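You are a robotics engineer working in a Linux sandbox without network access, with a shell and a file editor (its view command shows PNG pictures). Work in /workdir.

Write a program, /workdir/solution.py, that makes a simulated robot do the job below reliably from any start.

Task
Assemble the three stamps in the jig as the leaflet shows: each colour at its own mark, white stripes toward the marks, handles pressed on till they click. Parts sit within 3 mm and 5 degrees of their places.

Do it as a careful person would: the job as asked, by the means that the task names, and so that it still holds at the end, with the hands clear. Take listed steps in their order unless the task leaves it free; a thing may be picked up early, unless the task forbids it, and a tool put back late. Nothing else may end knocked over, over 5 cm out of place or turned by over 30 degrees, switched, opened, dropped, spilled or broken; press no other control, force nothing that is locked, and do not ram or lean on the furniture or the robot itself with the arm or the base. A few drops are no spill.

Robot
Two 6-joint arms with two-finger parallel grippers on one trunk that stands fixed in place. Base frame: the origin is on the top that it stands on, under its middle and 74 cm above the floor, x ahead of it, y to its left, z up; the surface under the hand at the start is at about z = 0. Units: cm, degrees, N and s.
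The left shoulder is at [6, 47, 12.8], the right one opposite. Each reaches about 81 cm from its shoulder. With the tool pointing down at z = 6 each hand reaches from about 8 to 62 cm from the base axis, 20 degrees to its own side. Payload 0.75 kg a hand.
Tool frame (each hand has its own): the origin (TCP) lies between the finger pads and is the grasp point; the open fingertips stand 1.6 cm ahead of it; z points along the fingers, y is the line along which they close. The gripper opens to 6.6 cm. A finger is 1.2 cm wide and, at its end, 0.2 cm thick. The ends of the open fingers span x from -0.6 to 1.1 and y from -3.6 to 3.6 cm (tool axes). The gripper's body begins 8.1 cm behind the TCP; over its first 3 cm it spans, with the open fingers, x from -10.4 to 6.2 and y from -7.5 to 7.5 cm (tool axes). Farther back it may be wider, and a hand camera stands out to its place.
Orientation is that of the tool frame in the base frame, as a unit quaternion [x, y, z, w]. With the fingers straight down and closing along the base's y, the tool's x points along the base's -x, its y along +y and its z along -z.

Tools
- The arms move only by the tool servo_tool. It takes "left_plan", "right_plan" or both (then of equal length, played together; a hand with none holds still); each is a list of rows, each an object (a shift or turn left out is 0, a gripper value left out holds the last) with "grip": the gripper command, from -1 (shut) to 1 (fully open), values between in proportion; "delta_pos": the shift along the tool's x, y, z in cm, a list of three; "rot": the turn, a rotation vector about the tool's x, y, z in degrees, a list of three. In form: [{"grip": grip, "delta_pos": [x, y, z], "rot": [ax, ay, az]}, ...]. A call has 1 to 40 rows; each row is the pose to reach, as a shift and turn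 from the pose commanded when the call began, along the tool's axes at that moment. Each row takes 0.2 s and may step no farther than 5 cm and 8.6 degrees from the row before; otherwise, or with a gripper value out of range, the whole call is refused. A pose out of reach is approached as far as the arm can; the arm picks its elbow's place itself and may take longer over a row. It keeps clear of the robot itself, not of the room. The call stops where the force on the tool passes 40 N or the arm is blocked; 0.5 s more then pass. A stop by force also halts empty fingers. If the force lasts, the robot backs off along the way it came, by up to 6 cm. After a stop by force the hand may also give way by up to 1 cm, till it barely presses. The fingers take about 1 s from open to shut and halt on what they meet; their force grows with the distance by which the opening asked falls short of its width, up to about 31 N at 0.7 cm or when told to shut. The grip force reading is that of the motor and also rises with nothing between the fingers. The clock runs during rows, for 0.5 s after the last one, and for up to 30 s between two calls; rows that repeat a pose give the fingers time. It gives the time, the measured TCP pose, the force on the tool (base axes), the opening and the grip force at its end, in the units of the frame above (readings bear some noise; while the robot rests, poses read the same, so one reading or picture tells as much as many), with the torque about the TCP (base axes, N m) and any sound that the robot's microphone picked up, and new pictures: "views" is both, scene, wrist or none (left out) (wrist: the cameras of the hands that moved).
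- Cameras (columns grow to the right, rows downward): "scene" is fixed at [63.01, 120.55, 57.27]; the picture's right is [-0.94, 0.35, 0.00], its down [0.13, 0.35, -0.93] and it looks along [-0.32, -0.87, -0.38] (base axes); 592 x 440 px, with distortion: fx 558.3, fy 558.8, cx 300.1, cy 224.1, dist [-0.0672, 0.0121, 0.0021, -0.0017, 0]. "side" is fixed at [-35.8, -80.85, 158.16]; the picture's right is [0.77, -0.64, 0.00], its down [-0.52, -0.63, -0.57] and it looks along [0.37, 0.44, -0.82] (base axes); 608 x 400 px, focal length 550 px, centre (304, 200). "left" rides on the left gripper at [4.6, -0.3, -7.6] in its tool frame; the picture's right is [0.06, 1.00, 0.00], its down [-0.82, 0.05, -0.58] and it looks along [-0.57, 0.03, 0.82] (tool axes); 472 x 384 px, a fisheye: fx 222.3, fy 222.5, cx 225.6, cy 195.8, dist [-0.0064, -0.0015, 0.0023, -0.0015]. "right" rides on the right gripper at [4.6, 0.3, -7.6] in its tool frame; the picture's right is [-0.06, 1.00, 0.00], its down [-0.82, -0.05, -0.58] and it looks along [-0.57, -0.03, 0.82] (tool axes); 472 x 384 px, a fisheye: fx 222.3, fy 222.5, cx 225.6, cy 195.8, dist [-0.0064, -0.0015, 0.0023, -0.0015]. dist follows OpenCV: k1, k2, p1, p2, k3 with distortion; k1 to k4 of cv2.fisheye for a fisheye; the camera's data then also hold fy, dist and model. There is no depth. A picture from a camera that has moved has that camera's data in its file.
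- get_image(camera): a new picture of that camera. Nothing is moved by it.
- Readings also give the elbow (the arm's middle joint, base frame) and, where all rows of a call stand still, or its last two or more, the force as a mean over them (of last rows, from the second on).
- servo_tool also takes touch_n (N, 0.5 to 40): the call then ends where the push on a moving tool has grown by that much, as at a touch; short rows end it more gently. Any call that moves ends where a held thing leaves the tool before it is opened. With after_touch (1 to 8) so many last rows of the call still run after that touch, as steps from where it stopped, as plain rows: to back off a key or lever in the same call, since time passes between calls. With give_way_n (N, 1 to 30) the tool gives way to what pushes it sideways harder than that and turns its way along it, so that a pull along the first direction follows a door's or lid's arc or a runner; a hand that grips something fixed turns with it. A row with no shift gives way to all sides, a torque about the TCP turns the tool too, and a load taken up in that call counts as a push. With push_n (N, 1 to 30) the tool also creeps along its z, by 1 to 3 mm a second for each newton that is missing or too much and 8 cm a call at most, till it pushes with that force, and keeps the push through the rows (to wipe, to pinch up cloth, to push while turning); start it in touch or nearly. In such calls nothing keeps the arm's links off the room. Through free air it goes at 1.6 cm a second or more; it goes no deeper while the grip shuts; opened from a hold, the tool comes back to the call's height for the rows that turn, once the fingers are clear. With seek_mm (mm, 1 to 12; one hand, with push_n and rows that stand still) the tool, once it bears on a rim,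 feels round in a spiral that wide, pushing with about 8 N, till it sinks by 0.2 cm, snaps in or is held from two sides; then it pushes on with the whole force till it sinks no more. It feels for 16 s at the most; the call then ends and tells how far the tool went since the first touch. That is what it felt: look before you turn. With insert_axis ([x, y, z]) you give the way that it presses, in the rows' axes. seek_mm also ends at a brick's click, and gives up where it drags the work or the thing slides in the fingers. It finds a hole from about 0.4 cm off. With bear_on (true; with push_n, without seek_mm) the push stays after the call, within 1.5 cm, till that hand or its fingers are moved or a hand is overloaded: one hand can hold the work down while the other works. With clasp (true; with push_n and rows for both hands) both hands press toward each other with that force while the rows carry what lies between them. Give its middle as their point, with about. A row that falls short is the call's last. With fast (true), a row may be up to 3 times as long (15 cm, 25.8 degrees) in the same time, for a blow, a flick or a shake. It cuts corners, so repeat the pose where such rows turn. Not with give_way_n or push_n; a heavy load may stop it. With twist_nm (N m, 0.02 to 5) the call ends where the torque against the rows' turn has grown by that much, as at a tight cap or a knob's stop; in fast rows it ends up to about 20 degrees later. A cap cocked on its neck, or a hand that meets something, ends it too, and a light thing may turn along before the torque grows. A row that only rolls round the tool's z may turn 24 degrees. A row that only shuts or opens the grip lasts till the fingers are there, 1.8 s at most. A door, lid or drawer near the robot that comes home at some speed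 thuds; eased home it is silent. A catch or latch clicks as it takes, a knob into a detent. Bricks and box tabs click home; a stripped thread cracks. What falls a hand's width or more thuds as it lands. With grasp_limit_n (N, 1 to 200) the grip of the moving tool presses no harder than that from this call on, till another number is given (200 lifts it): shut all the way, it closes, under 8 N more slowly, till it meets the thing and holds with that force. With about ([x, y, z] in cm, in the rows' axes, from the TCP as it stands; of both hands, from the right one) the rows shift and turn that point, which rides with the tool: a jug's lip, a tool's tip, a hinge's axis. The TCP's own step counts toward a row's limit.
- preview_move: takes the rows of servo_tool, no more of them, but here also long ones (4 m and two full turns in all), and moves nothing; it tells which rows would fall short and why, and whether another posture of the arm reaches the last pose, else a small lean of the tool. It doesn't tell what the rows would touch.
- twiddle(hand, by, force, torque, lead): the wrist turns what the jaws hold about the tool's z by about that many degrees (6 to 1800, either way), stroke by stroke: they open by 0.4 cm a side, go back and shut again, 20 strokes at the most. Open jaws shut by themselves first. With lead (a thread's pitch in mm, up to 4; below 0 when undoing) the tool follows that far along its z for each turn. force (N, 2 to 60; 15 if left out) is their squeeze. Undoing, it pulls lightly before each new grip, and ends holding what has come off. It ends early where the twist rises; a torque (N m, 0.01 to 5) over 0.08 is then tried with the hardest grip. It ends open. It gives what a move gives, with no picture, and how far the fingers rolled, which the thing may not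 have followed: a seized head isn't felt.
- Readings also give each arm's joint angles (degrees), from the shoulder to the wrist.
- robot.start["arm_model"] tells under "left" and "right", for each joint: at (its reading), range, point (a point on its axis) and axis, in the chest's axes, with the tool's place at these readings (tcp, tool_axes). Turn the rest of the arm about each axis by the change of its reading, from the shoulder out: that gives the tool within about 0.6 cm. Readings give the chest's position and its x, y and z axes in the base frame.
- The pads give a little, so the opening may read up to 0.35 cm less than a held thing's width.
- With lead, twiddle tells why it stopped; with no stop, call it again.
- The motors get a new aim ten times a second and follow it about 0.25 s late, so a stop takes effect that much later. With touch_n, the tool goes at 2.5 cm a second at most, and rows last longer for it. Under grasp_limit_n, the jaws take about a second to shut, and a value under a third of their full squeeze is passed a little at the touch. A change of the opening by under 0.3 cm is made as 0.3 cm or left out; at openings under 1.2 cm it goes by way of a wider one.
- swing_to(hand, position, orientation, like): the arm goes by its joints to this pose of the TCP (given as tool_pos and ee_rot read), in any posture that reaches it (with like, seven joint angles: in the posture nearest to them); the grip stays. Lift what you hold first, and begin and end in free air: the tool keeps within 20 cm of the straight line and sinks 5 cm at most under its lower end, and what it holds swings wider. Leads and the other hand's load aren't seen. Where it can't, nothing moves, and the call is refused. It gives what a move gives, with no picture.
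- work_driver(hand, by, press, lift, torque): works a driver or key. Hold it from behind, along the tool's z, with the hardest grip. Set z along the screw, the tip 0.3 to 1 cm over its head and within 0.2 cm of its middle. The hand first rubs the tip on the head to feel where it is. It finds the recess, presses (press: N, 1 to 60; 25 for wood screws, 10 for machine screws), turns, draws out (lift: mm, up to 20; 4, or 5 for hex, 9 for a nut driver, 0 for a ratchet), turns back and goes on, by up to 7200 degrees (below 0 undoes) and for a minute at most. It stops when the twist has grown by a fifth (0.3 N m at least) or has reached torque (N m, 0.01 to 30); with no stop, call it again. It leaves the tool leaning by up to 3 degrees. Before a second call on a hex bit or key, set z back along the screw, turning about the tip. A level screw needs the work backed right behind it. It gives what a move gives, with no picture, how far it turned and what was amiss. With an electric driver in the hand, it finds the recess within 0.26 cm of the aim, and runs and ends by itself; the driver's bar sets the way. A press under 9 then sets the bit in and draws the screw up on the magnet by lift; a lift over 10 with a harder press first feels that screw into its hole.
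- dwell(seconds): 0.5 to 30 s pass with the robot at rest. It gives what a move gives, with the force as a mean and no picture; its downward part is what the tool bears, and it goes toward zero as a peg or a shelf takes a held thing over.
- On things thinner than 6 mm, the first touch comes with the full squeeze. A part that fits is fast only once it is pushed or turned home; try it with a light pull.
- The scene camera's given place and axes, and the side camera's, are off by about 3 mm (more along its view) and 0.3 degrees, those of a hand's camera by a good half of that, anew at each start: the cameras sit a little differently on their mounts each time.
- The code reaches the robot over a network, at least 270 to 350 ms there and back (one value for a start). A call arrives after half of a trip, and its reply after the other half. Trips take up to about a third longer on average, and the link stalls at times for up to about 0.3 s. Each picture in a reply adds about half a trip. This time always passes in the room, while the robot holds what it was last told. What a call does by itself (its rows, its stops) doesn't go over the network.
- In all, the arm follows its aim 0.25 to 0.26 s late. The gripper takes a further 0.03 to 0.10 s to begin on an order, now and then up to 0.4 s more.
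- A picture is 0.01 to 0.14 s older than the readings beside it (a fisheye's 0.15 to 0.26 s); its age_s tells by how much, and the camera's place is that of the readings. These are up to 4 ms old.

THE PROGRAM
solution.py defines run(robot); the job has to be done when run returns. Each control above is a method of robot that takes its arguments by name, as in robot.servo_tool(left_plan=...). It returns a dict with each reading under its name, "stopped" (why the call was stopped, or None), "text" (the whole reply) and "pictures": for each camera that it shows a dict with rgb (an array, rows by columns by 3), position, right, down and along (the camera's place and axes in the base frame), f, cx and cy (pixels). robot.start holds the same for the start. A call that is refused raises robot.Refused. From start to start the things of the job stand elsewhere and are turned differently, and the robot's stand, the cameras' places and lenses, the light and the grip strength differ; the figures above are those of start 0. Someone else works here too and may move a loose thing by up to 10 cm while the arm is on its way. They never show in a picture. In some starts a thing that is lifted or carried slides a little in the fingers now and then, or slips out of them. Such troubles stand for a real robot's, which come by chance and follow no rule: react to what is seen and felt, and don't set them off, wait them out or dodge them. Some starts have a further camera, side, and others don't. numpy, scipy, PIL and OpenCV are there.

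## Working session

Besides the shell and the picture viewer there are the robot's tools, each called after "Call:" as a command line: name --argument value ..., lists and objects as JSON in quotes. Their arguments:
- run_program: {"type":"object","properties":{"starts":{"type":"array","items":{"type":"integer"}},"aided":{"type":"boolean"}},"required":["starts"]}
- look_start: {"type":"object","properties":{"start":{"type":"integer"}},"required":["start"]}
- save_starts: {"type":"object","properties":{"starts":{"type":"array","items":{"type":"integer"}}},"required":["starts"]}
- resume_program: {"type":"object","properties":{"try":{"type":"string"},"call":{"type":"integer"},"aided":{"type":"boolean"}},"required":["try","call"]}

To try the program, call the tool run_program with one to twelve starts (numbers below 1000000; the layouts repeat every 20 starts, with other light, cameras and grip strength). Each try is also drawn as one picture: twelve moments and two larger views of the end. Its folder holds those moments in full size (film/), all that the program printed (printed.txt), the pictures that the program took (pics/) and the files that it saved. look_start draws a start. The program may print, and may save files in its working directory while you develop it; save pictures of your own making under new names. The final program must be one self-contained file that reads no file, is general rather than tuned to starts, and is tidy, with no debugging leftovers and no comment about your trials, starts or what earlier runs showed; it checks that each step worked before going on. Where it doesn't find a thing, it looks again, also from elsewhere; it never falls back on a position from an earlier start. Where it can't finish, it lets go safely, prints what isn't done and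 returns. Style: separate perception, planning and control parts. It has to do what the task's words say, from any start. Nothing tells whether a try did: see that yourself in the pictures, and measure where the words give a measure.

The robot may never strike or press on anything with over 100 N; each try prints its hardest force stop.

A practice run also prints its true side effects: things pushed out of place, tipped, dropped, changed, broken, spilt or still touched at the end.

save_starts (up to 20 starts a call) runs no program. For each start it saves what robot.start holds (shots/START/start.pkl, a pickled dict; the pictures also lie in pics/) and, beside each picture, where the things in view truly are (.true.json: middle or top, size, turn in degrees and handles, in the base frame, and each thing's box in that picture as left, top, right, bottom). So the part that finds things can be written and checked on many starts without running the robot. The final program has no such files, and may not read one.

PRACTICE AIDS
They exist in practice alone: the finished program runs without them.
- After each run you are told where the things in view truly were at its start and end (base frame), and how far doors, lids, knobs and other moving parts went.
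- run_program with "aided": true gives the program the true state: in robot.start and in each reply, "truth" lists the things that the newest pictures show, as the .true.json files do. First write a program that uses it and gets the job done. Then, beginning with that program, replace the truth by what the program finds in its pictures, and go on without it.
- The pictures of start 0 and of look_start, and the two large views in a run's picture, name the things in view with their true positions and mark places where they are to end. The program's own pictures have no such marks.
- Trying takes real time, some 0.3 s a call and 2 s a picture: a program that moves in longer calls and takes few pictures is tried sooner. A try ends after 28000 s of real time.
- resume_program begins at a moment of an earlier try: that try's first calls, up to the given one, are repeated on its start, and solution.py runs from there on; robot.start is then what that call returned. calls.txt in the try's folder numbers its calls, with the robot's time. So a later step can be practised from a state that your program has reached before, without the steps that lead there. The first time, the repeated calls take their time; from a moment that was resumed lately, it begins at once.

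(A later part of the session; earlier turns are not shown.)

View /workdir/v/a.png

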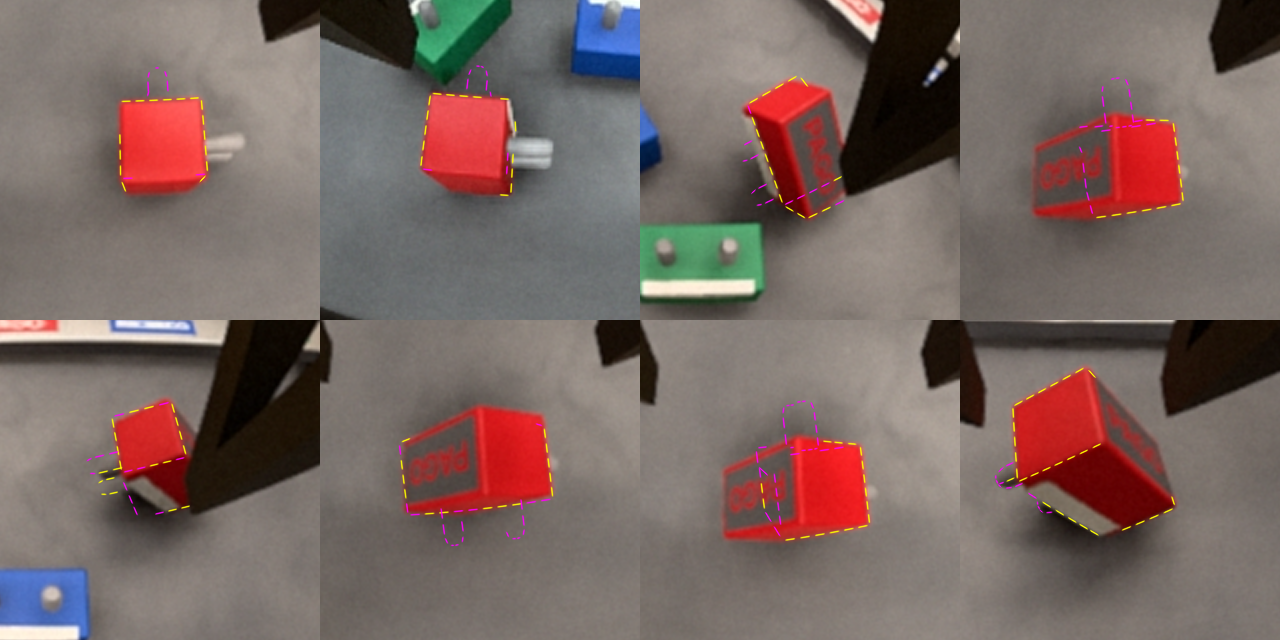

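```bash
cd /workdir && ls && wc -l src/*.py && cat mk.sh && cat ed.py
```

```text
__pycache__
an1.py
an2.py
an3.py
an4.py
an5.py
an6.py
cal_fing.py
cal_jig.py
cal_parts.py
cal_parts2.py
dev.py
dump.py
e1.py
ed.py
exp1.py
exp2.py
exp3.py
exp4.py
exp5.py
fing.py
items.pkl
kin.py
kin0.py
lay.py
mk.sh
models.py
mont.py
pics
ro.py
rot.py
runs
shots
show.py
solution.py
solution_v2.py
solution_v3.py
src
src_v1
src_v2
src_v3
src_v3_pre
st.py
start0
t1.py
t2.py
t3.py
t_dbg.py
t_det.py
t_det2.py
t_drum.py
t_fal2.py
t_fal3.py
t_fall.py
t_held.py
t_mast.py
t_onjig.py
t_plan.py
t_roll.py
t_top.py
tail.py
tr.py
true0.pkl
true5.pkl
v
vis0.py
   81 src/a_geom.py
  199 src/b_shapes.py
  216 src/c_fit.py
  358 src/d_find.py
  176 src/e_plan.py
  283 src/f_arm.py
  583 src/g_job.py
 1896 total
cd /workdir; if [ "$1" = final ]; then cat src/*.py | grep -v "^ *note(" > solution.py; else cat src/*.py tail.py > solution.py; fi; python -m py_compile solution.py
def sub(f,a,b,n=1):
    f='/workdir/'+f if '/' in f or f=='tail.py' else __import__('glob').glob('/workdir/src/'+f+'*')[0]
    s=open(f).read();assert s.count(a)>=1,(f,a);open(f,'w').write(s.replace(a,b) if n==0 else s.replace(a,b,n))
def between(f,a,b,new):
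    f='/workdir/'+f if '/' in f or f=='tail.py' else __import__('glob').glob('/workdir/src/'+f+'*')[0]
    s=open(f).read();i=s.index(a);j=s.index(b,i+1) if b else len(s);open(f,'w').write(s[:i]+new+s[j:])
```

```bash
cd /workdir && cat src/a*.py src/b*.py
```

```text
import contextlib
import functools
import itertools
import re
from dataclasses import dataclass

import cv2
import numpy as np
from scipy import ndimage
from scipy.spatial.transform import Rotation

# ---------------------------------------------------------------- geometry
# Poses are 4 x 4 matrices, lengths are in cm.

DOWN = np.diag([-1.0, 1.0, -1.0])        # the hand straight down, its camera toward the robot


def pose(position=(0, 0, 0), rotation=None):
    result = np.eye(4)
    result[:3, 3] = position
    if rotation is not None:
        result[:3, :3] = rotation
    return result


def turn(vector):
    """Rotation matrix of a rotation vector in degrees."""
    return cv2.Rodrigues(np.radians(np.asarray(vector, float)))[0]


def turn_vector(rotation):
    return Rotation.from_matrix(rotation[:3, :3]).as_rotvec(degrees=True)


def flat(x, y, z, yaw=0.0):
    return pose((x, y, z), turn((0, 0, yaw)))


def raised(T, height):
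    return pose((0, 0, height)) @ T


def inverse(T):
    return pose(-T[:3, :3].T @ T[:3, 3], T[:3, :3].T)


def apply(T, points):
    return np.asarray(points, float) @ T[:3, :3].T + T[:3, 3]


def step(vector):
    """Pose of a shift (cm) and a rotation vector (degrees)."""
    return pose(vector[:3], turn(vector[3:6]))


def difference(start, end):
    """The step from one pose to another, in the axes of the first."""
    between = inverse(start) @ end
    return np.r_[between[:3, 3], turn_vector(between)]


def yaw_of(T):
    return np.degrees(np.arctan2(T[1, 0] - T[0, 1], T[0, 0] + T[1, 1]))


def tilt_of(T):
    return np.degrees(np.arccos(np.clip(T[2, 2], -1, 1)))


def wrap(angle):
    return (angle + 180) % 360 - 180


def unit(vectors):
    vectors = np.asarray(vectors, float)
    return vectors / np.maximum(np.linalg.norm(vectors, axis=-1, keepdims=True), 1e-9)


def norm(vector):
    return float(np.linalg.norm(vector))


# ------------------------------------------------------- shapes of the things
# A thing's frame has its origin in the middle of its underside, z up, y along
# its length, and its stripe (the jig: its marks) toward -x.

NOTHING, GREY, SHADE, WHITE, DARK, HOLE, RED, GREEN, BLUE, FINGER = range(10)
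COLOURS = {RED: "red", GREEN: "green", BLUE: "blue"}


class Shape:
    """Convex solids, each of one material, and the edges that may show in a picture."""

    def __init__(self):
        self.solids = []
        self.edges = []

    def add(self, lower, upper, material, rims=(True, True), uprights=True):
        """Adds the solid between two anticlockwise rings of corners."""
        lower, upper = np.asarray(lower, float), np.asarray(upper, float)
        sides = unit(np.cross(np.roll(lower, -1, 0) - lower, upper - lower))
        normals = np.vstack([sides, (0, 0, -1), (0, 0, 1)])
        corners = np.vstack([lower, upper])
        middle = corners.mean(0)
        radius = np.linalg.norm(corners - middle, axis=1).max()
        self.solids.append((normals, (corners @ normals.T).max(0), material, middle, radius))
        for ring, shown in zip((lower, upper), rims):
            if shown:
                self.outline(ring)
        if uprights:
            self.edges += list(zip(lower, upper))

    def moved(self, T):
        shape = Shape()
        for normals, offsets, material, middle, radius in self.solids:
            normals = normals @ T[:3, :3].T
            shape.solids.append((normals, offsets + normals @ T[:3, 3], material, apply(T, middle), radius))
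        shape.edges = list(apply(T, self.edges))
        return shape

    def outline(self, ring):
        self.edges += list(zip(ring, np.roll(ring, -1, 0)))

    def box(self, width, length, bottom, top, material, at=(0, 0), radius=0.0, edges=True):
        self.add(ring(width, length, bottom, at, radius), ring(width, length, top, at, radius),
                 material, (edges, edges), edges)

    def patch(self, corners, material):
        """A flat print on an upward face."""
        self.add(corners, corners + (0, 0, 0.01), material, (False, True), False)

    def walls(self, width, length, thickness, bottom, top, material, at=(0, 0), edges=True):
        for side in (-1, 1):
            self.box(thickness, length, bottom, top, material, edges=False,
                     at=(at[0] + side * (width - thickness) / 2, at[1]))
            self.box(width, thickness, bottom, top, material, edges=False,
                     at=(at[0], at[1] + side * (length - thickness) / 2))
        for inset in (0, 2 * thickness) if edges else ():
            lower, upper = (ring(width - inset, length - inset, z, at) for z in (bottom, top))
            self.outline(lower)
            self.outline(upper)
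            self.edges += list(zip(lower, upper))


def ring(width, length, z, at=(0, 0), radius=0.0):
    """Corners of a rectangle, rounded if it has a radius."""
    corners = []
    for quarter, (sx, sy) in enumerate(((1, 1), (-1, 1), (-1, -1), (1, -1))):
        for angle in np.radians(90 * quarter + np.linspace(0, 90, 4 if radius > 0.3 else 2 if radius else 1)):
            corners.append((at[0] + sx * (width / 2 - radius) + radius * np.cos(angle),
                            at[1] + sy * (length / 2 - radius) + radius * np.sin(angle), z))
    return np.array(corners)


def circle(diameter, z, at, corners=10):
    angles = np.arange(corners) * 2 * np.pi / corners
    return np.c_[at[0] + diameter / 2 * np.cos(angles), at[1] + diameter / 2 * np.sin(angles),
                 np.full(corners, z)]


@dataclass(frozen=True)
class Kind:
    name: str
    width: float
    length: float
    height: float            # of its body
    top: float               # of its highest point
    striped: bool
    tips: float              # how far above its underside the fingertips grip it
    entry: float = 0.0       # height of its underside where it first meets its seat ...
    seat: float = 0.0        # ... and where it rests, both above the table
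    play: float = 0.0        # how far beside the middle of its seat it can rest
    fallen: "Kind" = None    # a part that does not stand upright is a kind of its own: what it really is, ...
    spin: int = 0            # ... how far it is turned about its z, ...
    tip: int = 0             # ... and then tipped about y

    @property
    def upright(self):
        return self.fallen or self

    @property
    def frame(self):
        """The upright part's frame in this kind's."""
        rotation = turn((0, self.tip, 0)) @ turn((0, 0, self.spin))
        return pose((0, 0, self.height / 2), rotation) @ pose((0, 0, -self.upright.height / 2))


COVER = Kind("dust cover", 3.4, 5.6, 1.5, 1.5, False, 0.65, 1.9, 1.42, 0.22)
DIE = Kind("die holder", 2.66, 4.87, 2.55, 4.11, True, 1.5, 2.85, 1.62, 0.33)
HOUSING = Kind("housing", 3.39, 5.6, 1.81, 1.81, False, 0.65, 4.17, 2.92, 0.33)
HANDLE = Kind("handle", 3.19, 5.6, 2.19, 2.19, True, 0.8, 5.73, 4.73, 0.42)
LAYERS = (COVER, DIE, HOUSING, HANDLE)

JIG_WIDTH, JIG_LENGTH, PLATE_TOP = 8.62, 25.4, 1.42
POCKET_X, MARK_X, PITCH = 0.82, -2.98, 8.2
MARK_WIDTH, MARK_LENGTH = 1.4, 5.2
POST_Y = 1.11


@functools.cache
def tipped(kind, spin, tip):
    """The kind of a part that lies on its side or end (tip 90), or further over."""
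    if not tip:
        return kind
    width, length, height = np.abs(turn((0, tip, 0)) @ turn((0, 0, spin))) @ (kind.width, kind.length, kind.height)
    return Kind(f"fallen {kind.name}", width, length, height, height, kind.striped and tip < 180, height / 2 - 0.15,
                fallen=kind, spin=spin, tip=tip)


def fallen_kinds(kind):
    """The ways in which a part can come to rest; a die holder that is further over leans on its posts."""
    sides = [(spin, 90) for spin in ((0, 180, 90, -90) if kind.striped else (0, 90))]
    return [tipped(kind, *way) for way in sides + ([(0, 127), (180, 127)] if kind is DIE else [(0, 180)])]


@functools.cache
def part_shape(kind, colour):
    shape = Shape()
    if kind.fallen is COVER:
        shape.box(kind.width, kind.length, 0, kind.height, SHADE)
        shape.box(kind.width, kind.length, kind.height, kind.height + 0.005, WHITE, edges=False)
    elif kind.fallen is HOUSING:
        shape.box(kind.width, kind.length, 0, kind.height, DARK)
    elif kind.fallen:
        shape = part_shape(kind.fallen, colour).moved(kind.frame)
    elif kind is COVER:
        shape.walls(kind.width, kind.length, 0.28, 0, kind.height, SHADE)
        shape.walls(kind.width, kind.length, 0.28, kind.height, kind.height + 0.005, WHITE, edges=False)
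        shape.box(kind.width - 0.1, kind.length - 0.1, 0, 0.2, SHADE, edges=False)
    elif kind is DIE:
        shape.box(kind.width, kind.length, 0, kind.height, colour)
        shape.box(0.51, 4.07, 1.89, 2.62, WHITE, at=(-1.15, 0))
        shape.box(2.2, 4.4, -0.01, 0, DARK, edges=False)
        for at in ((0, -POST_Y), (0, POST_Y)):
            shape.add(circle(0.7, kind.height, at), circle(0.7, 3.8, at), GREY)
            shape.add(circle(0.7, 3.8, at), circle(0.54, kind.top, at), GREY, (False, True))
    elif kind is HOUSING:
        shape.box(kind.width, kind.length, 0, kind.height, DARK)
        for at in ((0, -POST_Y), (0, POST_Y)):
            shape.patch(circle(0.83, kind.height, at, 12), HOLE)
    else:
        shape.box(kind.width, kind.length, 0, kind.height, colour, radius=0.68)
        shape.box(0.57, 4.07, 1.83, 2.2, WHITE, at=(-1.373, 0))
        shape.patch(ring(1.85, 4.27, kind.height, (0.25, 0)), WHITE)
    return shape


@functools.cache
def jig_shape(colours):
    """The jig, with the colours of its marks in the order of rising y."""
    shape = Shape()
    shape.box(JIG_WIDTH, JIG_LENGTH, 0, PLATE_TOP, GREY)
    for y, colour in zip((-PITCH, 0, PITCH), colours):
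        shape.walls(4.3, 6.5, 0.355, PLATE_TOP, COVER.entry, DARK, (POCKET_X, y))
        shape.patch(ring(MARK_WIDTH, MARK_LENGTH, PLATE_TOP, (MARK_X, y)), colour)
    return shape


FINGERTIPS, FINGER_X = 1.66, 0.37        # the middle of the fingers' ends, along the tool's z and x


def finger_section(z):
    """Where a finger begins and ends along the tool's x, and how thick it is."""
    return np.array([-0.12, 0.86, 0.2]) + (FINGERTIPS - z) * np.array([-0.17, 0.195, 0.45])


def finger_shape(gap):
    """The two fingers in the tool's frame; its edges are the outline that the hand's camera sees of their ends."""
    shape = Shape()
    for side in (-1, 1):
        rings = [ring(last - first, thickness, z, ((first + last) / 2, side * (gap + thickness) / 2))
                 for z, (first, last, thickness) in ((FINGERTIPS, finger_section(FINGERTIPS)), (-1, finger_section(-1)),
                                                     (-2.7, finger_section(-2.7)), (-2.7, (-1.5, 2.0, 6.5)),
                                                     (-7, (-3.2, 3.2, 6.5)))]
        shape.add(rings[2], rings[0], FINGER, (False, False), False)
        shape.add(rings[4], rings[3], FINGER, (False, False), False)
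        inner_far, inner_near, outer_near = (2, 3, 0) if side > 0 else (1, 0, 3)
        shape.edges += [(rings[0][inner_far], rings[1][inner_far]), (rings[0][inner_far], rings[0][inner_near]),
                        (rings[0][outer_near], rings[1][outer_near])]
    return shape
```

```bash
cd /workdir && cat src/c*.py src/d*.py
```

```text
# ---------------------------------------------------------------- perception


def camera_pose(picture):
    axes = np.array([picture["right"], picture["down"], picture["along"]]).T
    return pose(picture["position"], Rotation.from_matrix(axes).as_matrix())


class View:
    """A picture from a hand's fisheye camera."""

    IMAGE_CIRCLE = 238.0

    def __init__(self, picture, tool, mount, gap):
        self.image = picture["rgb"].astype(np.float32)
        self.focal = np.array([picture["f"], picture.get("fy", picture["f"])])
        self.centre = np.array([picture["cx"], picture["cy"]])
        self.distortion = np.r_[1.0, picture["dist"]][::-1]
        self.tool, self.pose, self.gap = tool, tool @ mount, gap
        self.fingers = (finger_shape(gap), inverse(mount))

    def project(self, points):
        """Pixels of points in the camera's frame."""
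        aside = np.maximum(np.hypot(points[..., 0], points[..., 1]), 1e-9)
        angle = np.arctan2(aside, points[..., 2])
        radius = angle * np.polyval(self.distortion, angle ** 2)
        return points[..., :2] * (radius / aside)[..., None] * self.focal + self.centre

    def rays(self, pixels):
        offset = (pixels - self.centre) / self.focal
        angle = radius = np.maximum(np.linalg.norm(offset, axis=-1), 1e-9)
        for _ in range(4):
            angle = radius / np.polyval(self.distortion, np.minimum(angle, 1.4) ** 2)
        return np.concatenate([offset * (np.sin(angle) / radius)[..., None], np.cos(angle)[..., None]], -1)

    def contains(self, pixels, margin=0.0):
        size = np.array(self.image.shape[1::-1]) - 1
        return (np.all((pixels >= margin) & (pixels <= size - margin), axis=-1)
                & (np.linalg.norm(pixels - self.centre, axis=-1) < self.IMAGE_CIRCLE - margin))

    def shows(self, points):
        """Whether points of the base frame are in the picture, and not behind the fingers."""
        placed = apply(inverse(self.pose), points)
        hidden = cast(unit(placed).reshape(-1, 3), [self.fingers])[1].reshape(placed.shape[:-1]) == FINGER
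        return self.contains(self.project(placed), 2) & ~hidden & (unit(placed)[..., 1] < 0.45)

    def slant(self, point):
        """Angle between the line of sight to a point and the vertical."""
        return np.degrees(np.arccos(unit(self.pose[:3, 3] - point)[2]))

    def colours(self, pixels):
        table = pixels.astype(np.float32).reshape(len(pixels), -1, 2)
        return cv2.remap(self.image, table, None, cv2.INTER_LINEAR).reshape(*pixels.shape[:-1], 3)


def likeness(colours, material):
    """How much colours look like a material; a clear edge makes a step of about 0.5."""
    r, g, b = colours[..., 0], colours[..., 1], colours[..., 2]
    peak = np.maximum(np.maximum(r, g), b) + 20
    if material == RED:
        return np.clip(np.minimum(r - g, r - 2 * g + b) / peak, 0, 1)
    if material == GREEN:
        return np.clip(np.minimum(g - r, 4 * (g - b)) / peak, 0, 1)
    if material == BLUE:
        return np.clip(np.minimum(b - r, 2 * (b - g)) / peak, 0, 1)
    if material in (WHITE, SHADE):
        white = np.minimum(np.minimum(r, g), b)
        return white / 170 + 0.25 * (white / 255) ** 10
    brightness = np.log((r + g + b) / 3 + 25)
    return -0.7 * brightness if material in (DARK, HOLE, FINGER) else brightness


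def cast(rays, scene):
    """Distance, material, normal and owner of what each ray meets first.

    The scene is a list of shapes with their poses in the camera's frame."""
    distance = np.full(len(rays), np.inf)
    material = np.full(len(rays), NOTHING)
    normal = np.zeros((len(rays), 3))
    owner = np.full(len(rays), -1)
    for index, (shape, T) in enumerate(scene):
        eye, local = inverse(T)[:3, 3], rays @ T[:3, :3]
        for normals, offsets, stuff, middle, radius in shape.solids:
            away = middle - eye
            near = np.nonzero(away @ away - (local @ away) ** 2 < radius ** 2)[0]
            if not len(near):
                continue
            slope = local[near] @ normals.T
            slope[np.abs(slope) < 1e-9] = 1e-9
            reach = (offsets - normals @ eye) / slope
            entries = np.where(slope < 0, reach, -np.inf)
            entry = entries.max(1)
            hit = (entry < np.where(slope > 0, reach, np.inf).min(1)) & (entry > 0) & (entry < distance[near])
            near = near[hit]
            distance[near], material[near], owner[near] = entry[hit], stuff, index
            normal[near] = normals[entries[hit].argmax(1)] @ T[:3, :3].T
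    return distance, material, normal, owner


@dataclass
class Probes:
    """Points on the visible edges of a shape, and how each edge should look."""
    points: np.ndarray       # in the shape's frame
    pixels: np.ndarray
    across: np.ndarray       # unit vector in the picture, away from the telling material
    telling: np.ndarray      # the material that marks the edge (GREY: the brighter side)
    weight: np.ndarray
    span: np.ndarray         # length of edge that the point stands for, in pixels
    source: np.ndarray


def probe_edges(view, shape, T, others, reach, spacing):
    """Leaves out what is hidden, and where an edge of another thing lies within reach (pixels)."""
    starts, ends = np.array(shape.edges).transpose(1, 0, 2)
    lengths = np.linalg.norm(view.project(apply(T, ends)) - view.project(apply(T, starts)), axis=1)
    counts = np.where(lengths < 2, 0, np.clip(np.round(lengths / spacing), 1, 40)).astype(int)
    edge = np.repeat(np.arange(len(counts)), counts)
    share = (np.arange(len(edge)) - np.repeat(np.cumsum(counts) - counts, counts) + 0.5) / counts[edge]
    points = starts[edge] + share[:, None] * (ends - starts)[edge]
    placed = apply(T, points)
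    pixels = view.project(placed)
    along = unit(view.project(apply(T, points + 0.01 * unit(ends - starts)[edge])) - pixels)
    across = along[:, ::-1] * (1, -1)
    beside = pixels + np.array([-2.0, -0.03, 0.03, 2.0, -reach - 2, reach + 2])[:, None, None] * across
    hits = cast(view.rays(beside).reshape(-1, 3), [(shape, T)] + others)
    distance, material, normal, owner = (h.reshape(6, len(points), *h.shape[1:]) for h in hits)
    alone = ((owner[4:] == 0) | (owner[[0, 3]] == 0) | (material[4:] == material[[0, 3]])).all(0)
    depth = np.linalg.norm(placed, axis=1)
    touching = (np.abs(distance[1:3] - depth) < 0.12) & (owner[1:3] == 0)
    stuff = np.where(material == SHADE, WHITE, material)
    shown = (touching.any(0) & (distance[1:3] > depth - 0.12).all(0) & alone
             & ((material[:4] != FINGER) | (owner[:4] == 0)).all(0)
             & (stuff[0] == stuff[1]) & (stuff[2] == stuff[3]) & view.contains(pixels, 5))
    fold = material[1] == material[2]
    upward = normal @ T[:3, 2]
    with np.errstate(invalid="ignore"):
        lighter = upward[1] - upward[2] + 0.4 * np.clip(np.nan_to_num(distance[2] - distance[1]), -1, 1)
    wide = (np.abs(upward[0] - upward[1]) < 0.3) & (np.abs(upward[2] - upward[3]) < 0.3)
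    shown &= ~fold | ((np.abs(lighter) > 0.3) & wide)
    first = np.where(fold, lighter > 0, material[1] > material[2])
    telling = np.where(fold, GREY, np.maximum(material[1], material[2]))
    span = lengths[edge] / counts[edge]
    weight = np.where(telling <= SHADE, 0.3, np.where(stuff[1] == stuff[2], 0.5, 1.0)) * np.minimum(span / spacing, 1)
    across = across * np.where(first, 1, -1)[:, None]
    return Probes(*(a[shown] for a in (points, pixels, across, telling, weight, span, np.c_[edge, share])))


def find_edges(view, probes, reach):
    """Offset of the real edge from each probe, in pixels, and how clear it is (0 to 1)."""
    offsets = np.arange(-reach - 3, reach + 3.01, 0.5)
    along = probes.across[:, ::-1] * (1, -1) * probes.span[:, None]
    pixels = (probes.pixels[:, None, None] + offsets[:, None, None] * probes.across[:, None, None]
              + np.linspace(-0.4, 0.4, 5)[:, None] * along[:, None, None])
    profiles = view.colours(pixels).mean(2)
    alike = np.zeros(profiles.shape[:2])
    for material in np.unique(probes.telling):
        rows = probes.telling == material
        alike[rows] = likeness(profiles[rows], material)
    drop = alike[:, 3:-9] - alike[:, 9:-3]
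    shaded = probes.telling == SHADE
    drop[shaded] = np.linalg.norm(profiles[shaded, 3:-9] - profiles[shaded, 9:-3], axis=2) / 300
    middle = offsets[6:-6]
    drop *= view.contains(probes.pixels[:, None] + middle[:, None] * probes.across[:, None], 2)
    best = (np.minimum(drop, 0.3 + 0.2 * drop) * np.exp(-0.4 * (middle / reach) ** 2)).argmax(1)
    rows = np.arange(len(best))[:, None]
    clear = np.clip((drop[rows[:, 0], best] - 0.03) / 0.12, 0, 1)
    found = middle[best]
    for _ in range(3):
        index = np.clip(np.round((found - offsets[0]) * 2).astype(int), 5, len(offsets) - 6)
        window = index[:, None] + np.arange(-5, 6)
        local = profiles[rows, window]
        change = local[:, 1:3].mean(1) - local[:, -3:-1].mean(1)
        slope = np.einsum("nkc,nc->nk", local[:, :-1] - local[:, 1:], change)
        slope = np.maximum(slope - 0.3 * slope[:, 2:-2].max(1, keepdims=True), 0) + 1e-9
        places = offsets[window[:, :-1]] + 0.25
        slope *= np.exp(-0.5 * ((places - found[:, None]) / 1.5) ** 2)
        found = (slope * places).sum(1) / slope.sum(1)
    return found, clear


@dataclass
class Fit:
    pose: np.ndarray         # in the camera's frame
    support: float = 0.0     # share of the expected edges that lie where the pose puts them
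    amount: float = 0.0      # weighted number of such edge points


def fit_pose(view, shape, T, others=(), reaches=(8, 5, 3, 2), prior=None, spacing=7.0):
    """Moves a shape till its edges lie on those of the picture.

    prior is a pose with its standard deviations along the shape's own axes."""
    expected, sigma = prior or (T, (3, 3, 3, 15, 15, 30))
    stiffness = 1 / np.asarray(sigma, float) ** 2
    fit = Fit(T)
    for reach in reaches:
        probes = probe_edges(view, shape, T, list(others), reach, spacing)
        if len(probes.points) < 8:
            continue
        found, clear = find_edges(view, probes, reach)
        targets = probes.pixels + found[:, None] * probes.across
        arms = np.radians(np.cross(np.eye(3)[:, None], probes.points))
        motions = np.concatenate([np.broadcast_to(np.eye(3)[:, None], arms.shape), arms])
        for scale in np.geomspace(reach, max(0.6, reach / 4), 4):
            pixels = view.project(apply(T, probes.points))
            misses = ((targets - pixels) * probes.across).sum(1)
            shifted = view.project(apply(T, probes.points + 1e-3 * motions))
            jacobian = ((shifted - pixels) * probes.across).sum(2).T / 1e-3
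            weights = probes.weight * clear / (1 + (misses / scale) ** 2) ** 2 / max(0.8, reach / 3) ** 2
            normal = jacobian.T @ (weights[:, None] * jacobian) + np.diag(stiffness)
            move = np.linalg.solve(normal, jacobian.T @ (weights * misses) + stiffness * difference(T, expected))
            T = T @ step(move)
        agree = probes.weight * clear * np.exp(-0.5 * ((misses - jacobian @ move) / 0.9) ** 2)
        fit = Fit(T, agree.sum() / probes.weight.sum(), agree.sum())
    return fit



@dataclass(eq=False)
class Part:
    kind: Kind
    colour: int              # WHITE and DARK for covers and housings
    pose: np.ndarray         # in the base frame
    support: float = 0.0

    @property
    def shape(self):
        return part_shape(self.kind, self.colour)

    @property
    def name(self):
        return f"{COLOURS[self.colour]} {self.kind.name}" if self.colour in COLOURS else self.kind.name

    @property
    def middle(self):
        return apply(self.pose, (0, 0, self.kind.height / 2))


@dataclass
class Jig:
    colours: tuple
    pose: np.ndarray

    @property
    def shape(self):
        return jig_shape(self.colours)


def fit_thing(view, thing, start=None, others=(), reaches=(8, 5, 3, 2), sigma=(3, 3, 1, 8, 8, 30)):
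    """fit_pose for a part or the jig, with all poses in the base frame."""
    to_camera = inverse(view.pose)
    T = to_camera @ (thing.pose if start is None else start)
    scene = [view.fingers] + [(other.shape, to_camera @ other.pose) for other in others]
    fit = fit_pose(view, thing.shape, T, scene, reaches, (T, sigma))
    fit.pose = view.pose @ fit.pose
    return fit


def find_mount(view):
    """The camera's exact pose on the hand, from the outline of the fingers; None if that does not show."""
    shape, T = view.fingers
    fit = fit_pose(view, shape, T, (), (12, 8, 5, 3, 2), (T, (0.3, 0.3, 0.3, 0.1, 0.1, 0.2)), 4.0)
    return inverse(fit.pose) if fit.support > 0.6 else None


class PlanView:
    """A picture laid flat on a level plane, to search it for rectangles."""

    SCALE = 4                # pixels per cm
    SLANT = 0.95             # tangent of the flattest line of sight

    def __init__(self, view, height):
        half = int(self.SCALE * self.SLANT * (view.pose[2, 3] - height))
        self.size = 2 * half + 1
        self.origin = view.pose[:2, 3] - half / self.SCALE
        grid = np.stack(np.meshgrid(*[np.arange(self.size)] * 2), -1)
        points = np.dstack([self.origin + grid / self.SCALE, np.full(grid.shape[:2], height)])
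        pixels = view.project(apply(inverse(view.pose), points))
        self.image = view.colours(pixels)
        self.valid = view.shows(points) & (np.linalg.norm(grid - half, axis=2) < half)

    def map_of(self, material):
        alike = likeness(self.image, material).astype(np.float32)
        alike[~self.valid] = np.median(alike[self.valid])
        return alike

    def peaks(self, values, score, least, count):
        """x, y and yaw of the best places for a pattern; score rates it where it runs along the columns."""
        middle, size = ((self.size - 1) / 2,) * 2, (self.size, self.size)
        yaws, scores = range(0, 180, 10), []
        for yaw in yaws:
            turning = cv2.getRotationMatrix2D(middle, yaw, 1)
            turned = cv2.warpAffine(values, turning, size, borderMode=cv2.BORDER_REPLICATE)
            scores.append(cv2.warpAffine(score(turned), turning, size, flags=cv2.INTER_LINEAR | cv2.WARP_INVERSE_MAP))
        best = ndimage.gaussian_filter(np.max(scores, axis=0), 0.5) * self.valid
        found = np.argwhere((best > least) & (best == ndimage.maximum_filter(best, 4 * self.SCALE + 1)))
        return [(*(self.origin + np.array([column, row]) / self.SCALE),
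                 yaws[np.argmax([layer[row, column] for layer in scores])])
                for row, column in sorted(found, key=lambda place: -best[tuple(place)])[:count]]

    def rectangles(self, material, width, length, count):
        """Rectangles that look more like the material than what lies round them."""
        alike = self.map_of(material)
        if material in COLOURS:
            disc = cv2.getStructuringElement(cv2.MORPH_ELLIPSE, (3 * self.SCALE + 1,) * 2)
            alike = cv2.morphologyEx(np.minimum(alike, 0.3), cv2.MORPH_CLOSE, disc)
        across, along = (int(self.SCALE * side / 2) for side in (width, length))

        def contrast(values):
            beside, beyond = cv2.blur(values, (3, 2 * along + 1)), cv2.blur(values, (2 * across + 1, 3))
            around = np.sort([np.roll(beside, side * (across + 3), 1) for side in (-1, 1)]
                             + [np.roll(beyond, side * (along + 3), 0) for side in (-1, 1)], axis=0)
            return cv2.blur(values, (2 * across + 1, 2 * along + 1)) - (around[2] + around[3]) / 2

        return self.peaks(alike, contrast, 0.04, count)

    def outlines(self, colour, width, length, count):
        """Rectangles of about some colour that have edges all round, however faint."""
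        across, along = (round(self.SCALE * side / 2) for side in (width, length))
        alike = self.map_of(colour)
        inside = np.clip((alike - np.median(alike)) / 0.05, 0, 1)

        def edginess(values):
            sides = []
            for axis, half, size in ((1, across, (1, 2 * along - 1)), (0, along, (2 * across - 1, 1))):
                slope = np.clip(np.roll(values[..., 0], 1, axis) - np.roll(values[..., 0], -1, axis), -0.1, 0.1)
                edge = ndimage.maximum_filter1d(np.abs(cv2.blur(slope, size)), 3, axis)
                sides += [np.roll(edge, side * half, axis) for side in (-1, 1)]
            return (np.mean(sides, 0) + np.min(sides, 0)) * cv2.blur(values[..., 1], (2 * across - 1, 2 * along - 1))

        return self.peaks(np.dstack([alike, inside]), edginess, 0.03, count)

    def hole_pairs(self, count):
        dark = ndimage.gaussian_filter(self.map_of(HOLE), 0.5)
        spots = cv2.dilate(cv2.morphologyEx(dark, cv2.MORPH_TOPHAT, np.ones((7, 7))), np.ones((2, 2)))
        apart = round(POST_Y * self.SCALE)
        return self.peaks(spots, lambda values: np.minimum(np.roll(values, apart, 0), np.roll(values, -apart, 0))
                          - values, 0.12, count)

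    def part_places(self, colour):
        """Where parts of some colour may be."""
        if colour == DARK:
            return self.hole_pairs(5) + self.rectangles(DARK, 3.4, 5.6, 4)
        return self.rectangles(WHITE, 3.4, 5.6, 6) if colour == WHITE else self.rectangles(colour, 3.3, 5.5, 3)


def find_jig(view):
    """The jig, known by three marks of different colours in a row; None if it does not show."""
    plan = PlanView(view, PLATE_TOP)
    marks = {colour: [np.array(found[:2]) for found in plan.rectangles(colour, MARK_WIDTH, MARK_LENGTH, 3)]
             for colour in COLOURS}
    best, most = None, 0
    for colours in itertools.permutations(COLOURS):
        for first, middle, last in itertools.product(*(marks[colour] for colour in colours)):
            if abs(norm(last - first) - 2 * PITCH) < 2.5 and norm((first + last) / 2 - middle) < 1.2:
                yaw = np.degrees(np.arctan2(*(last - first)[::-1])) - 90
                jig = Jig(colours, flat(*(first + middle + last) / 3, 0, yaw) @ flat(-MARK_X, 0, 0))
                fit = fit_thing(view, jig, reaches=(12, 8, 5, 3, 2), sigma=(3, 3, 2, 4, 4, 10))
                if fit.support > 0.5 and fit.amount > most:
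                    best, most = Jig(colours, fit.pose), fit.amount
    return best


def surface(view, part, others):
    """Colours of the pixels where a part should show, and its materials there."""
    to_camera = inverse(view.pose)
    corners = view.project(apply(to_camera @ part.pose, np.reshape(part.shape.edges, (-1, 3))))
    pixels = np.stack(np.meshgrid(*np.linspace(corners.min(0), corners.max(0), 36).T), -1).reshape(-1, 2)
    scene = [(thing.shape, to_camera @ thing.pose) for thing in (part, *others)] + [view.fingers]
    _, material, _, owner = cast(view.rays(pixels), scene)
    own = (owner == 0) & view.contains(pixels, 2)
    return view.colours(pixels)[own], material[own]


def resemblance(view, part, others=(), holes=False):
    """Share of a part's pixels that have the colour that they should have; halved if holes are wanted and missing."""
    colours, material = surface(view, part, others)
    if len(material) < 100:
        return 0.0
    if part.colour in COLOURS:
        alike, painted = likeness(colours, part.colour), material == part.colour
        return np.mean((alike > np.clip(0.4 * np.percentile(alike, 75), 0.05, 0.15)) == painted)
    light = colours.mean(1)
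    plain = np.ptp(colours, axis=1) < 0.3 * light + 15
    if part.colour == WHITE:
        face = light[material == WHITE] if part.kind.fallen else ()
        even = np.mean(np.abs(face - np.median(face)) < 0.03 * np.median(face) + 3) if len(face) else 1.0
        return np.mean(plain & (light > 70)) * even
    open_holes = (material == HOLE).any() and np.median(light[material == HOLE]) < 0.75 * np.median(light)
    return np.mean(plain & (light < 180)) * (0.5 if holes and part.kind is HOUSING and not open_holes else 1.0)


def identify(view, kinds, colour, place, others):
    """The part that best explains a rectangle of some colour, at a place on a surface."""
    reach = np.clip(130 / (view.pose[2, 3] - place[2, 3] - 2), 4, 10)
    trials = []
    for kind in kinds:
        for turned, rolled in itertools.product((0, 180) if kind.striped else (0,), (0, -14, 14)):
            start = place @ flat(0, 0, 0.3 + kind.height / 2, turned) @ step((0, 0, 0, 0, rolled, 0))
            part = Part(kind, colour, start @ flat(0, 0, -kind.height / 2))
            fit = fit_thing(view, part, None, others, (reach, 0.6 * reach, 0.35 * reach), (2, 2, 0.6, 6, 6, 20))
            part.pose = fit.pose
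            part.support = fit.support * resemblance(view, part, others, holes=True)
            trials.append(part)
    part = max(trials, key=lambda trial: trial.support)
    fit = fit_thing(view, part, None, others, (3, 2))
    part.pose = fit.pose
    part.support = fit.support * resemblance(view, part, others, holes=True) * min(1, fit.amount / 13)
    return part


def find_parts(view, known):
    """The loose parts that lie on the table or on a board under the camera, apart from the known things."""
    plan = PlanView(view, 1.8)
    parts = []
    for colour in (*COLOURS, DARK, WHITE):
        kinds = {DARK: (HOUSING,), WHITE: (COVER,)}.get(colour, (DIE, HANDLE))
        for x, y, yaw in plan.part_places(colour):
            if not any(covers(thing, (x, y)) for thing in [*known, *parts]):
                part = identify(view, kinds, colour, flat(x, y, 0, yaw), [*known, *parts])
                if part.support > 0.4:
                    parts.append(part)
    return parts


def find_on_jig(view, kind, colour, jig, built):
    """A given part that lies anywhere on the jig, or on what is built there; in a list, if one shows."""
    places = [jig.pose @ flat(POCKET_X + x, pocket + y, kind.seat, 0) for pocket in (-PITCH, 0, PITCH)
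              for x, y in ((0, 0), (-1, 0), (1, 0), (0, -1), (0, 1))]
    for level in (PLATE_TOP, kind.entry):
        places += [flat(x, y, level - 0.3, yaw) for x, y, yaw in PlanView(view, level + kind.height).part_places(colour)]
    trials = [identify(view, (kind,), colour, place, [jig, *built]) for place in places
              if covers(jig, place[:3, 3]) and view.slant(place[:3, 3]) < 35]
    found = [part for part in trials if part.support > 0.55 and part.middle[2] > PLATE_TOP
             and not any(old.kind is kind and norm(old.middle - part.middle) < 1.2 for old in built)]
    return sorted(found, key=lambda part: part.support)[-1:]


def with_fallen(view, parts, dropped, jig, built):
    """Adds parts like a dropped one that lie on a side or upside down; they replace what explains them worse."""
    def others(place):
        return [jig, *built, *(part for part in parts if not covers(part, place))]

    def trials():
        if dropped.kind.fallen and view.shows(dropped.middle):
            track(view, expected, others(expected.middle))
            yield expected
        for kind in (*fallen_kinds(dropped.kind.upright), dropped.kind.upright):
            starts = [flat(aside, 0, 0) for aside in ((0,) if dropped.colour in COLOURS else (0, -1.2, 1.2))]
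            starts += [flat(0, 0, 0, 90)] if abs(kind.width - kind.length) < 1.1 else []
            for x, y, yaw in PlanView(view, kind.height + 0.5).outlines(dropped.colour, kind.width, kind.length, 4):
                place = flat(x, y, PLATE_TOP if covers(jig, (x, y)) else 0, yaw)
                if norm(dropped.middle[:2] - (x, y)) < 25 and not any(covers(part, (x, y)) for part in built):
                    for start in starts:
                        yield identify(view, (kind,), dropped.colour, place @ start, others((x, y)))

    def rating(part):
        return part.support + (0.1 * (part is expected) - 0.007 * tilt_of(part.pose) if part.kind.fallen else 0.15)

    expected = Part(dropped.kind, dropped.colour, dropped.pose)
    for trial in trials():
        rivals = [part for part in parts if covers(part, trial.middle) or covers(trial, part.middle)]
        if trial.support > 0.55 and rating(trial) > max([0.55, *map(rating, rivals)]):
            parts = [part for part in parts if part not in rivals] + [trial]
    return parts


def covers(thing, place):
    """Whether a place lies within the outline of a part or of the jig."""
    size = (JIG_WIDTH, JIG_LENGTH) if isinstance(thing, Jig) else (thing.kind.width + 1, thing.kind.length + 1)
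    return bool(np.all(np.abs(apply(inverse(thing.pose), (*place[:2], 1.5))[:2]) < np.array(size) / 2))


def levelled(part):
    """A part's pose, set level if it leans less than the fit can tell."""
    if tilt_of(part.pose) > 4.5:
        return part.pose
    return flat(*part.middle, yaw_of(part.pose)) @ flat(0, 0, -part.kind.height / 2)


def refit(view, part, others, starts, sigma):
    """Renews a part's pose from the best of some starts near it."""
    reach = np.clip(90 / norm(part.middle - view.pose[:3, 3]), 4, 8)
    centred = part.pose @ flat(0, 0, part.kind.height / 2)
    trials = []
    for start in starts:
        start = centred @ step(start) @ flat(0, 0, -part.kind.height / 2)
        fit = fit_thing(view, part, start, others, (reach, 0.6 * reach, 3, 2), sigma)
        trials.append((fit.support * resemblance(view, Part(part.kind, part.colour, fit.pose), others), fit.pose))
    part.support, part.pose = max(trials, key=lambda trial: trial[0])


def hold_to(view, part, others, sigma):
    """Renews a part's pose within narrow bounds."""
    fit = fit_thing(view, part, None, others, (3, 2, 2), sigma)
    part.pose = fit.pose
    part.support = fit.support * resemblance(view, part, others)


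def track(view, part, others, spreads=(0.4,)):
    """Follows a resting part into a new view; spreads are how far off it may be (cm)."""
    shifts = [(0, 0)] + [shift for far in spreads for shift in ((far, 0), (-far, 0), (0, far), (0, -far))]
    refit(view, part, others, [(x, y, 0, 0, 0, 0) for x, y in shifts], (0.6, 0.6, 0.4, 3, 3, 5))


def track_held(view, part, others):
    """Follows a part in the fingers. It can slide only along them and tip about the line between them.

    A change is believed only where the picture speaks clearly for it."""
    crosswise = abs(view.tool[:3, 1] @ part.pose[:3, 0]) > 0.7
    axes = [1, 0, 2, 4, 3, 5] if crosswise else slice(None)
    kept, crept, slid = (Part(part.kind, part.colour, part.pose) for _ in range(3))
    hold_to(view, kept, others, np.array([0.03, 0.02, 0.005, 0.1, 0.05, 0.2])[axes])
    hold_to(view, crept, others, np.array([0.08, 0.03, 0.08, 0.3, 1.0, 0.3])[axes])
    starts = np.array([(0, 0, 0, 0, 0, 0), (0.35, 0, 0, 0, 0, 0), (-0.35, 0, 0, 0, 0, 0), (0, 0, -0.45, 0, 0, 0),
                       (0, 0, 0.45, 0, 0, 0), (0, 0, 0, 0, 10, 0), (0, 0, 0, 0, -10, 0)])
    if crept.support < 0.8:
        refit(view, slid, others, starts[:, axes], np.array([0.5, 0.05, 0.5, 0.5, 8, 0.5])[axes])
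    doubt = 0.08 if part.kind is COVER else 0.02
    trials = {kept: 0, crept: doubt, slid: 0.12 + 1.5 * doubt}
    part.pose = max(trials, key=lambda trial: trial.support - trials[trial]).pose
    part.support = max(trial.support for trial in trials)


def fit_jig(view, jig, stacked, others):
    """Fits the jig in a close view; stacked are the parts in it, with poses in its frame."""
    def starts():
        yield jig.pose
        if found := find_jig(view):
            yield found.pose
        for x, y in ((0.8, 0), (-0.8, 0), (0, 0.8), (0, -0.8), (0, 1.6), (0, -1.6), (1.6, 0), (-1.6, 0)):
            yield jig.pose @ flat(x, y, 0)

    fits = []
    for start in starts():
        fit = Fit(start)
        for reaches in ((12, 8, 5), (3, 2)):
            hiding = [Part(part.kind, part.colour, fit.pose @ part.pose) for part in stacked]
            fit = fit_thing(view, jig, fit.pose, hiding + list(others), reaches, (2, 2, 1, 3, 3, 5))
        fits.append(fit)
        if fit.support > 0.75:
            break
    note("jigfits", [fit.support for fit in fits], difference(jig.pose, fit.pose)) if len(fits) > 1 else None
    return max(fits, key=lambda fit: fit.support)


def offset_from_seat(view, part, others):
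    """How far a part lies from the pose that it should rest in; None if it is not seated there."""
    seat, settled = part.pose, Part(part.kind, part.colour, part.pose)
    track(view, part, others)
    hold_to(view, settled, others, (0.1, 0.1, 0.01, 0.1, 0.1, 1.5))
    miss = difference(seat, part.pose)
    note("seat", miss, settled.support, part.support)
    if part.support > 0.4 and norm(miss[:2]) < part.kind.play and abs(miss[2]) < 0.3 and norm(miss[3:]) < 5:
        return miss
    miss = difference(seat, settled.pose)
    return miss if settled.support > max(0.4, part.support - 0.12) else None


def refit_stack(view, jig, stack, others):
    """Renews the places of the parts in one pocket, which have some play there; whether the uppermost shows."""
    placed = [Part(part.kind, part.colour, jig.pose @ part.pose) for part in stack]
    for index in range(len(stack) - 1, 0 if len(stack) > 1 else -1, -1):
        part, hiding = placed[index], [jig, *others, *placed[:index], *placed[index + 1:]]
        fit = fit_thing(view, part, None, hiding, (5, 3, 2), (0.15, 0.15, 0.02, 0.2, 0.2, 1.5))
        change = difference(part.pose, fit.pose)
        note("stack", part.name, change, fit.support, resemblance(view, part, hiding))
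        if fit.support > 0.45:
            stack[index].pose = stack[index].pose @ flat(*change[:2], 0, change[5])
            part.pose = jig.pose @ stack[index].pose
        missing = fit.support < 0.45 if part.kind is COVER else resemblance(view, part, hiding) < 0.55
        if part is placed[-1] and missing:
            return False
    return True
```

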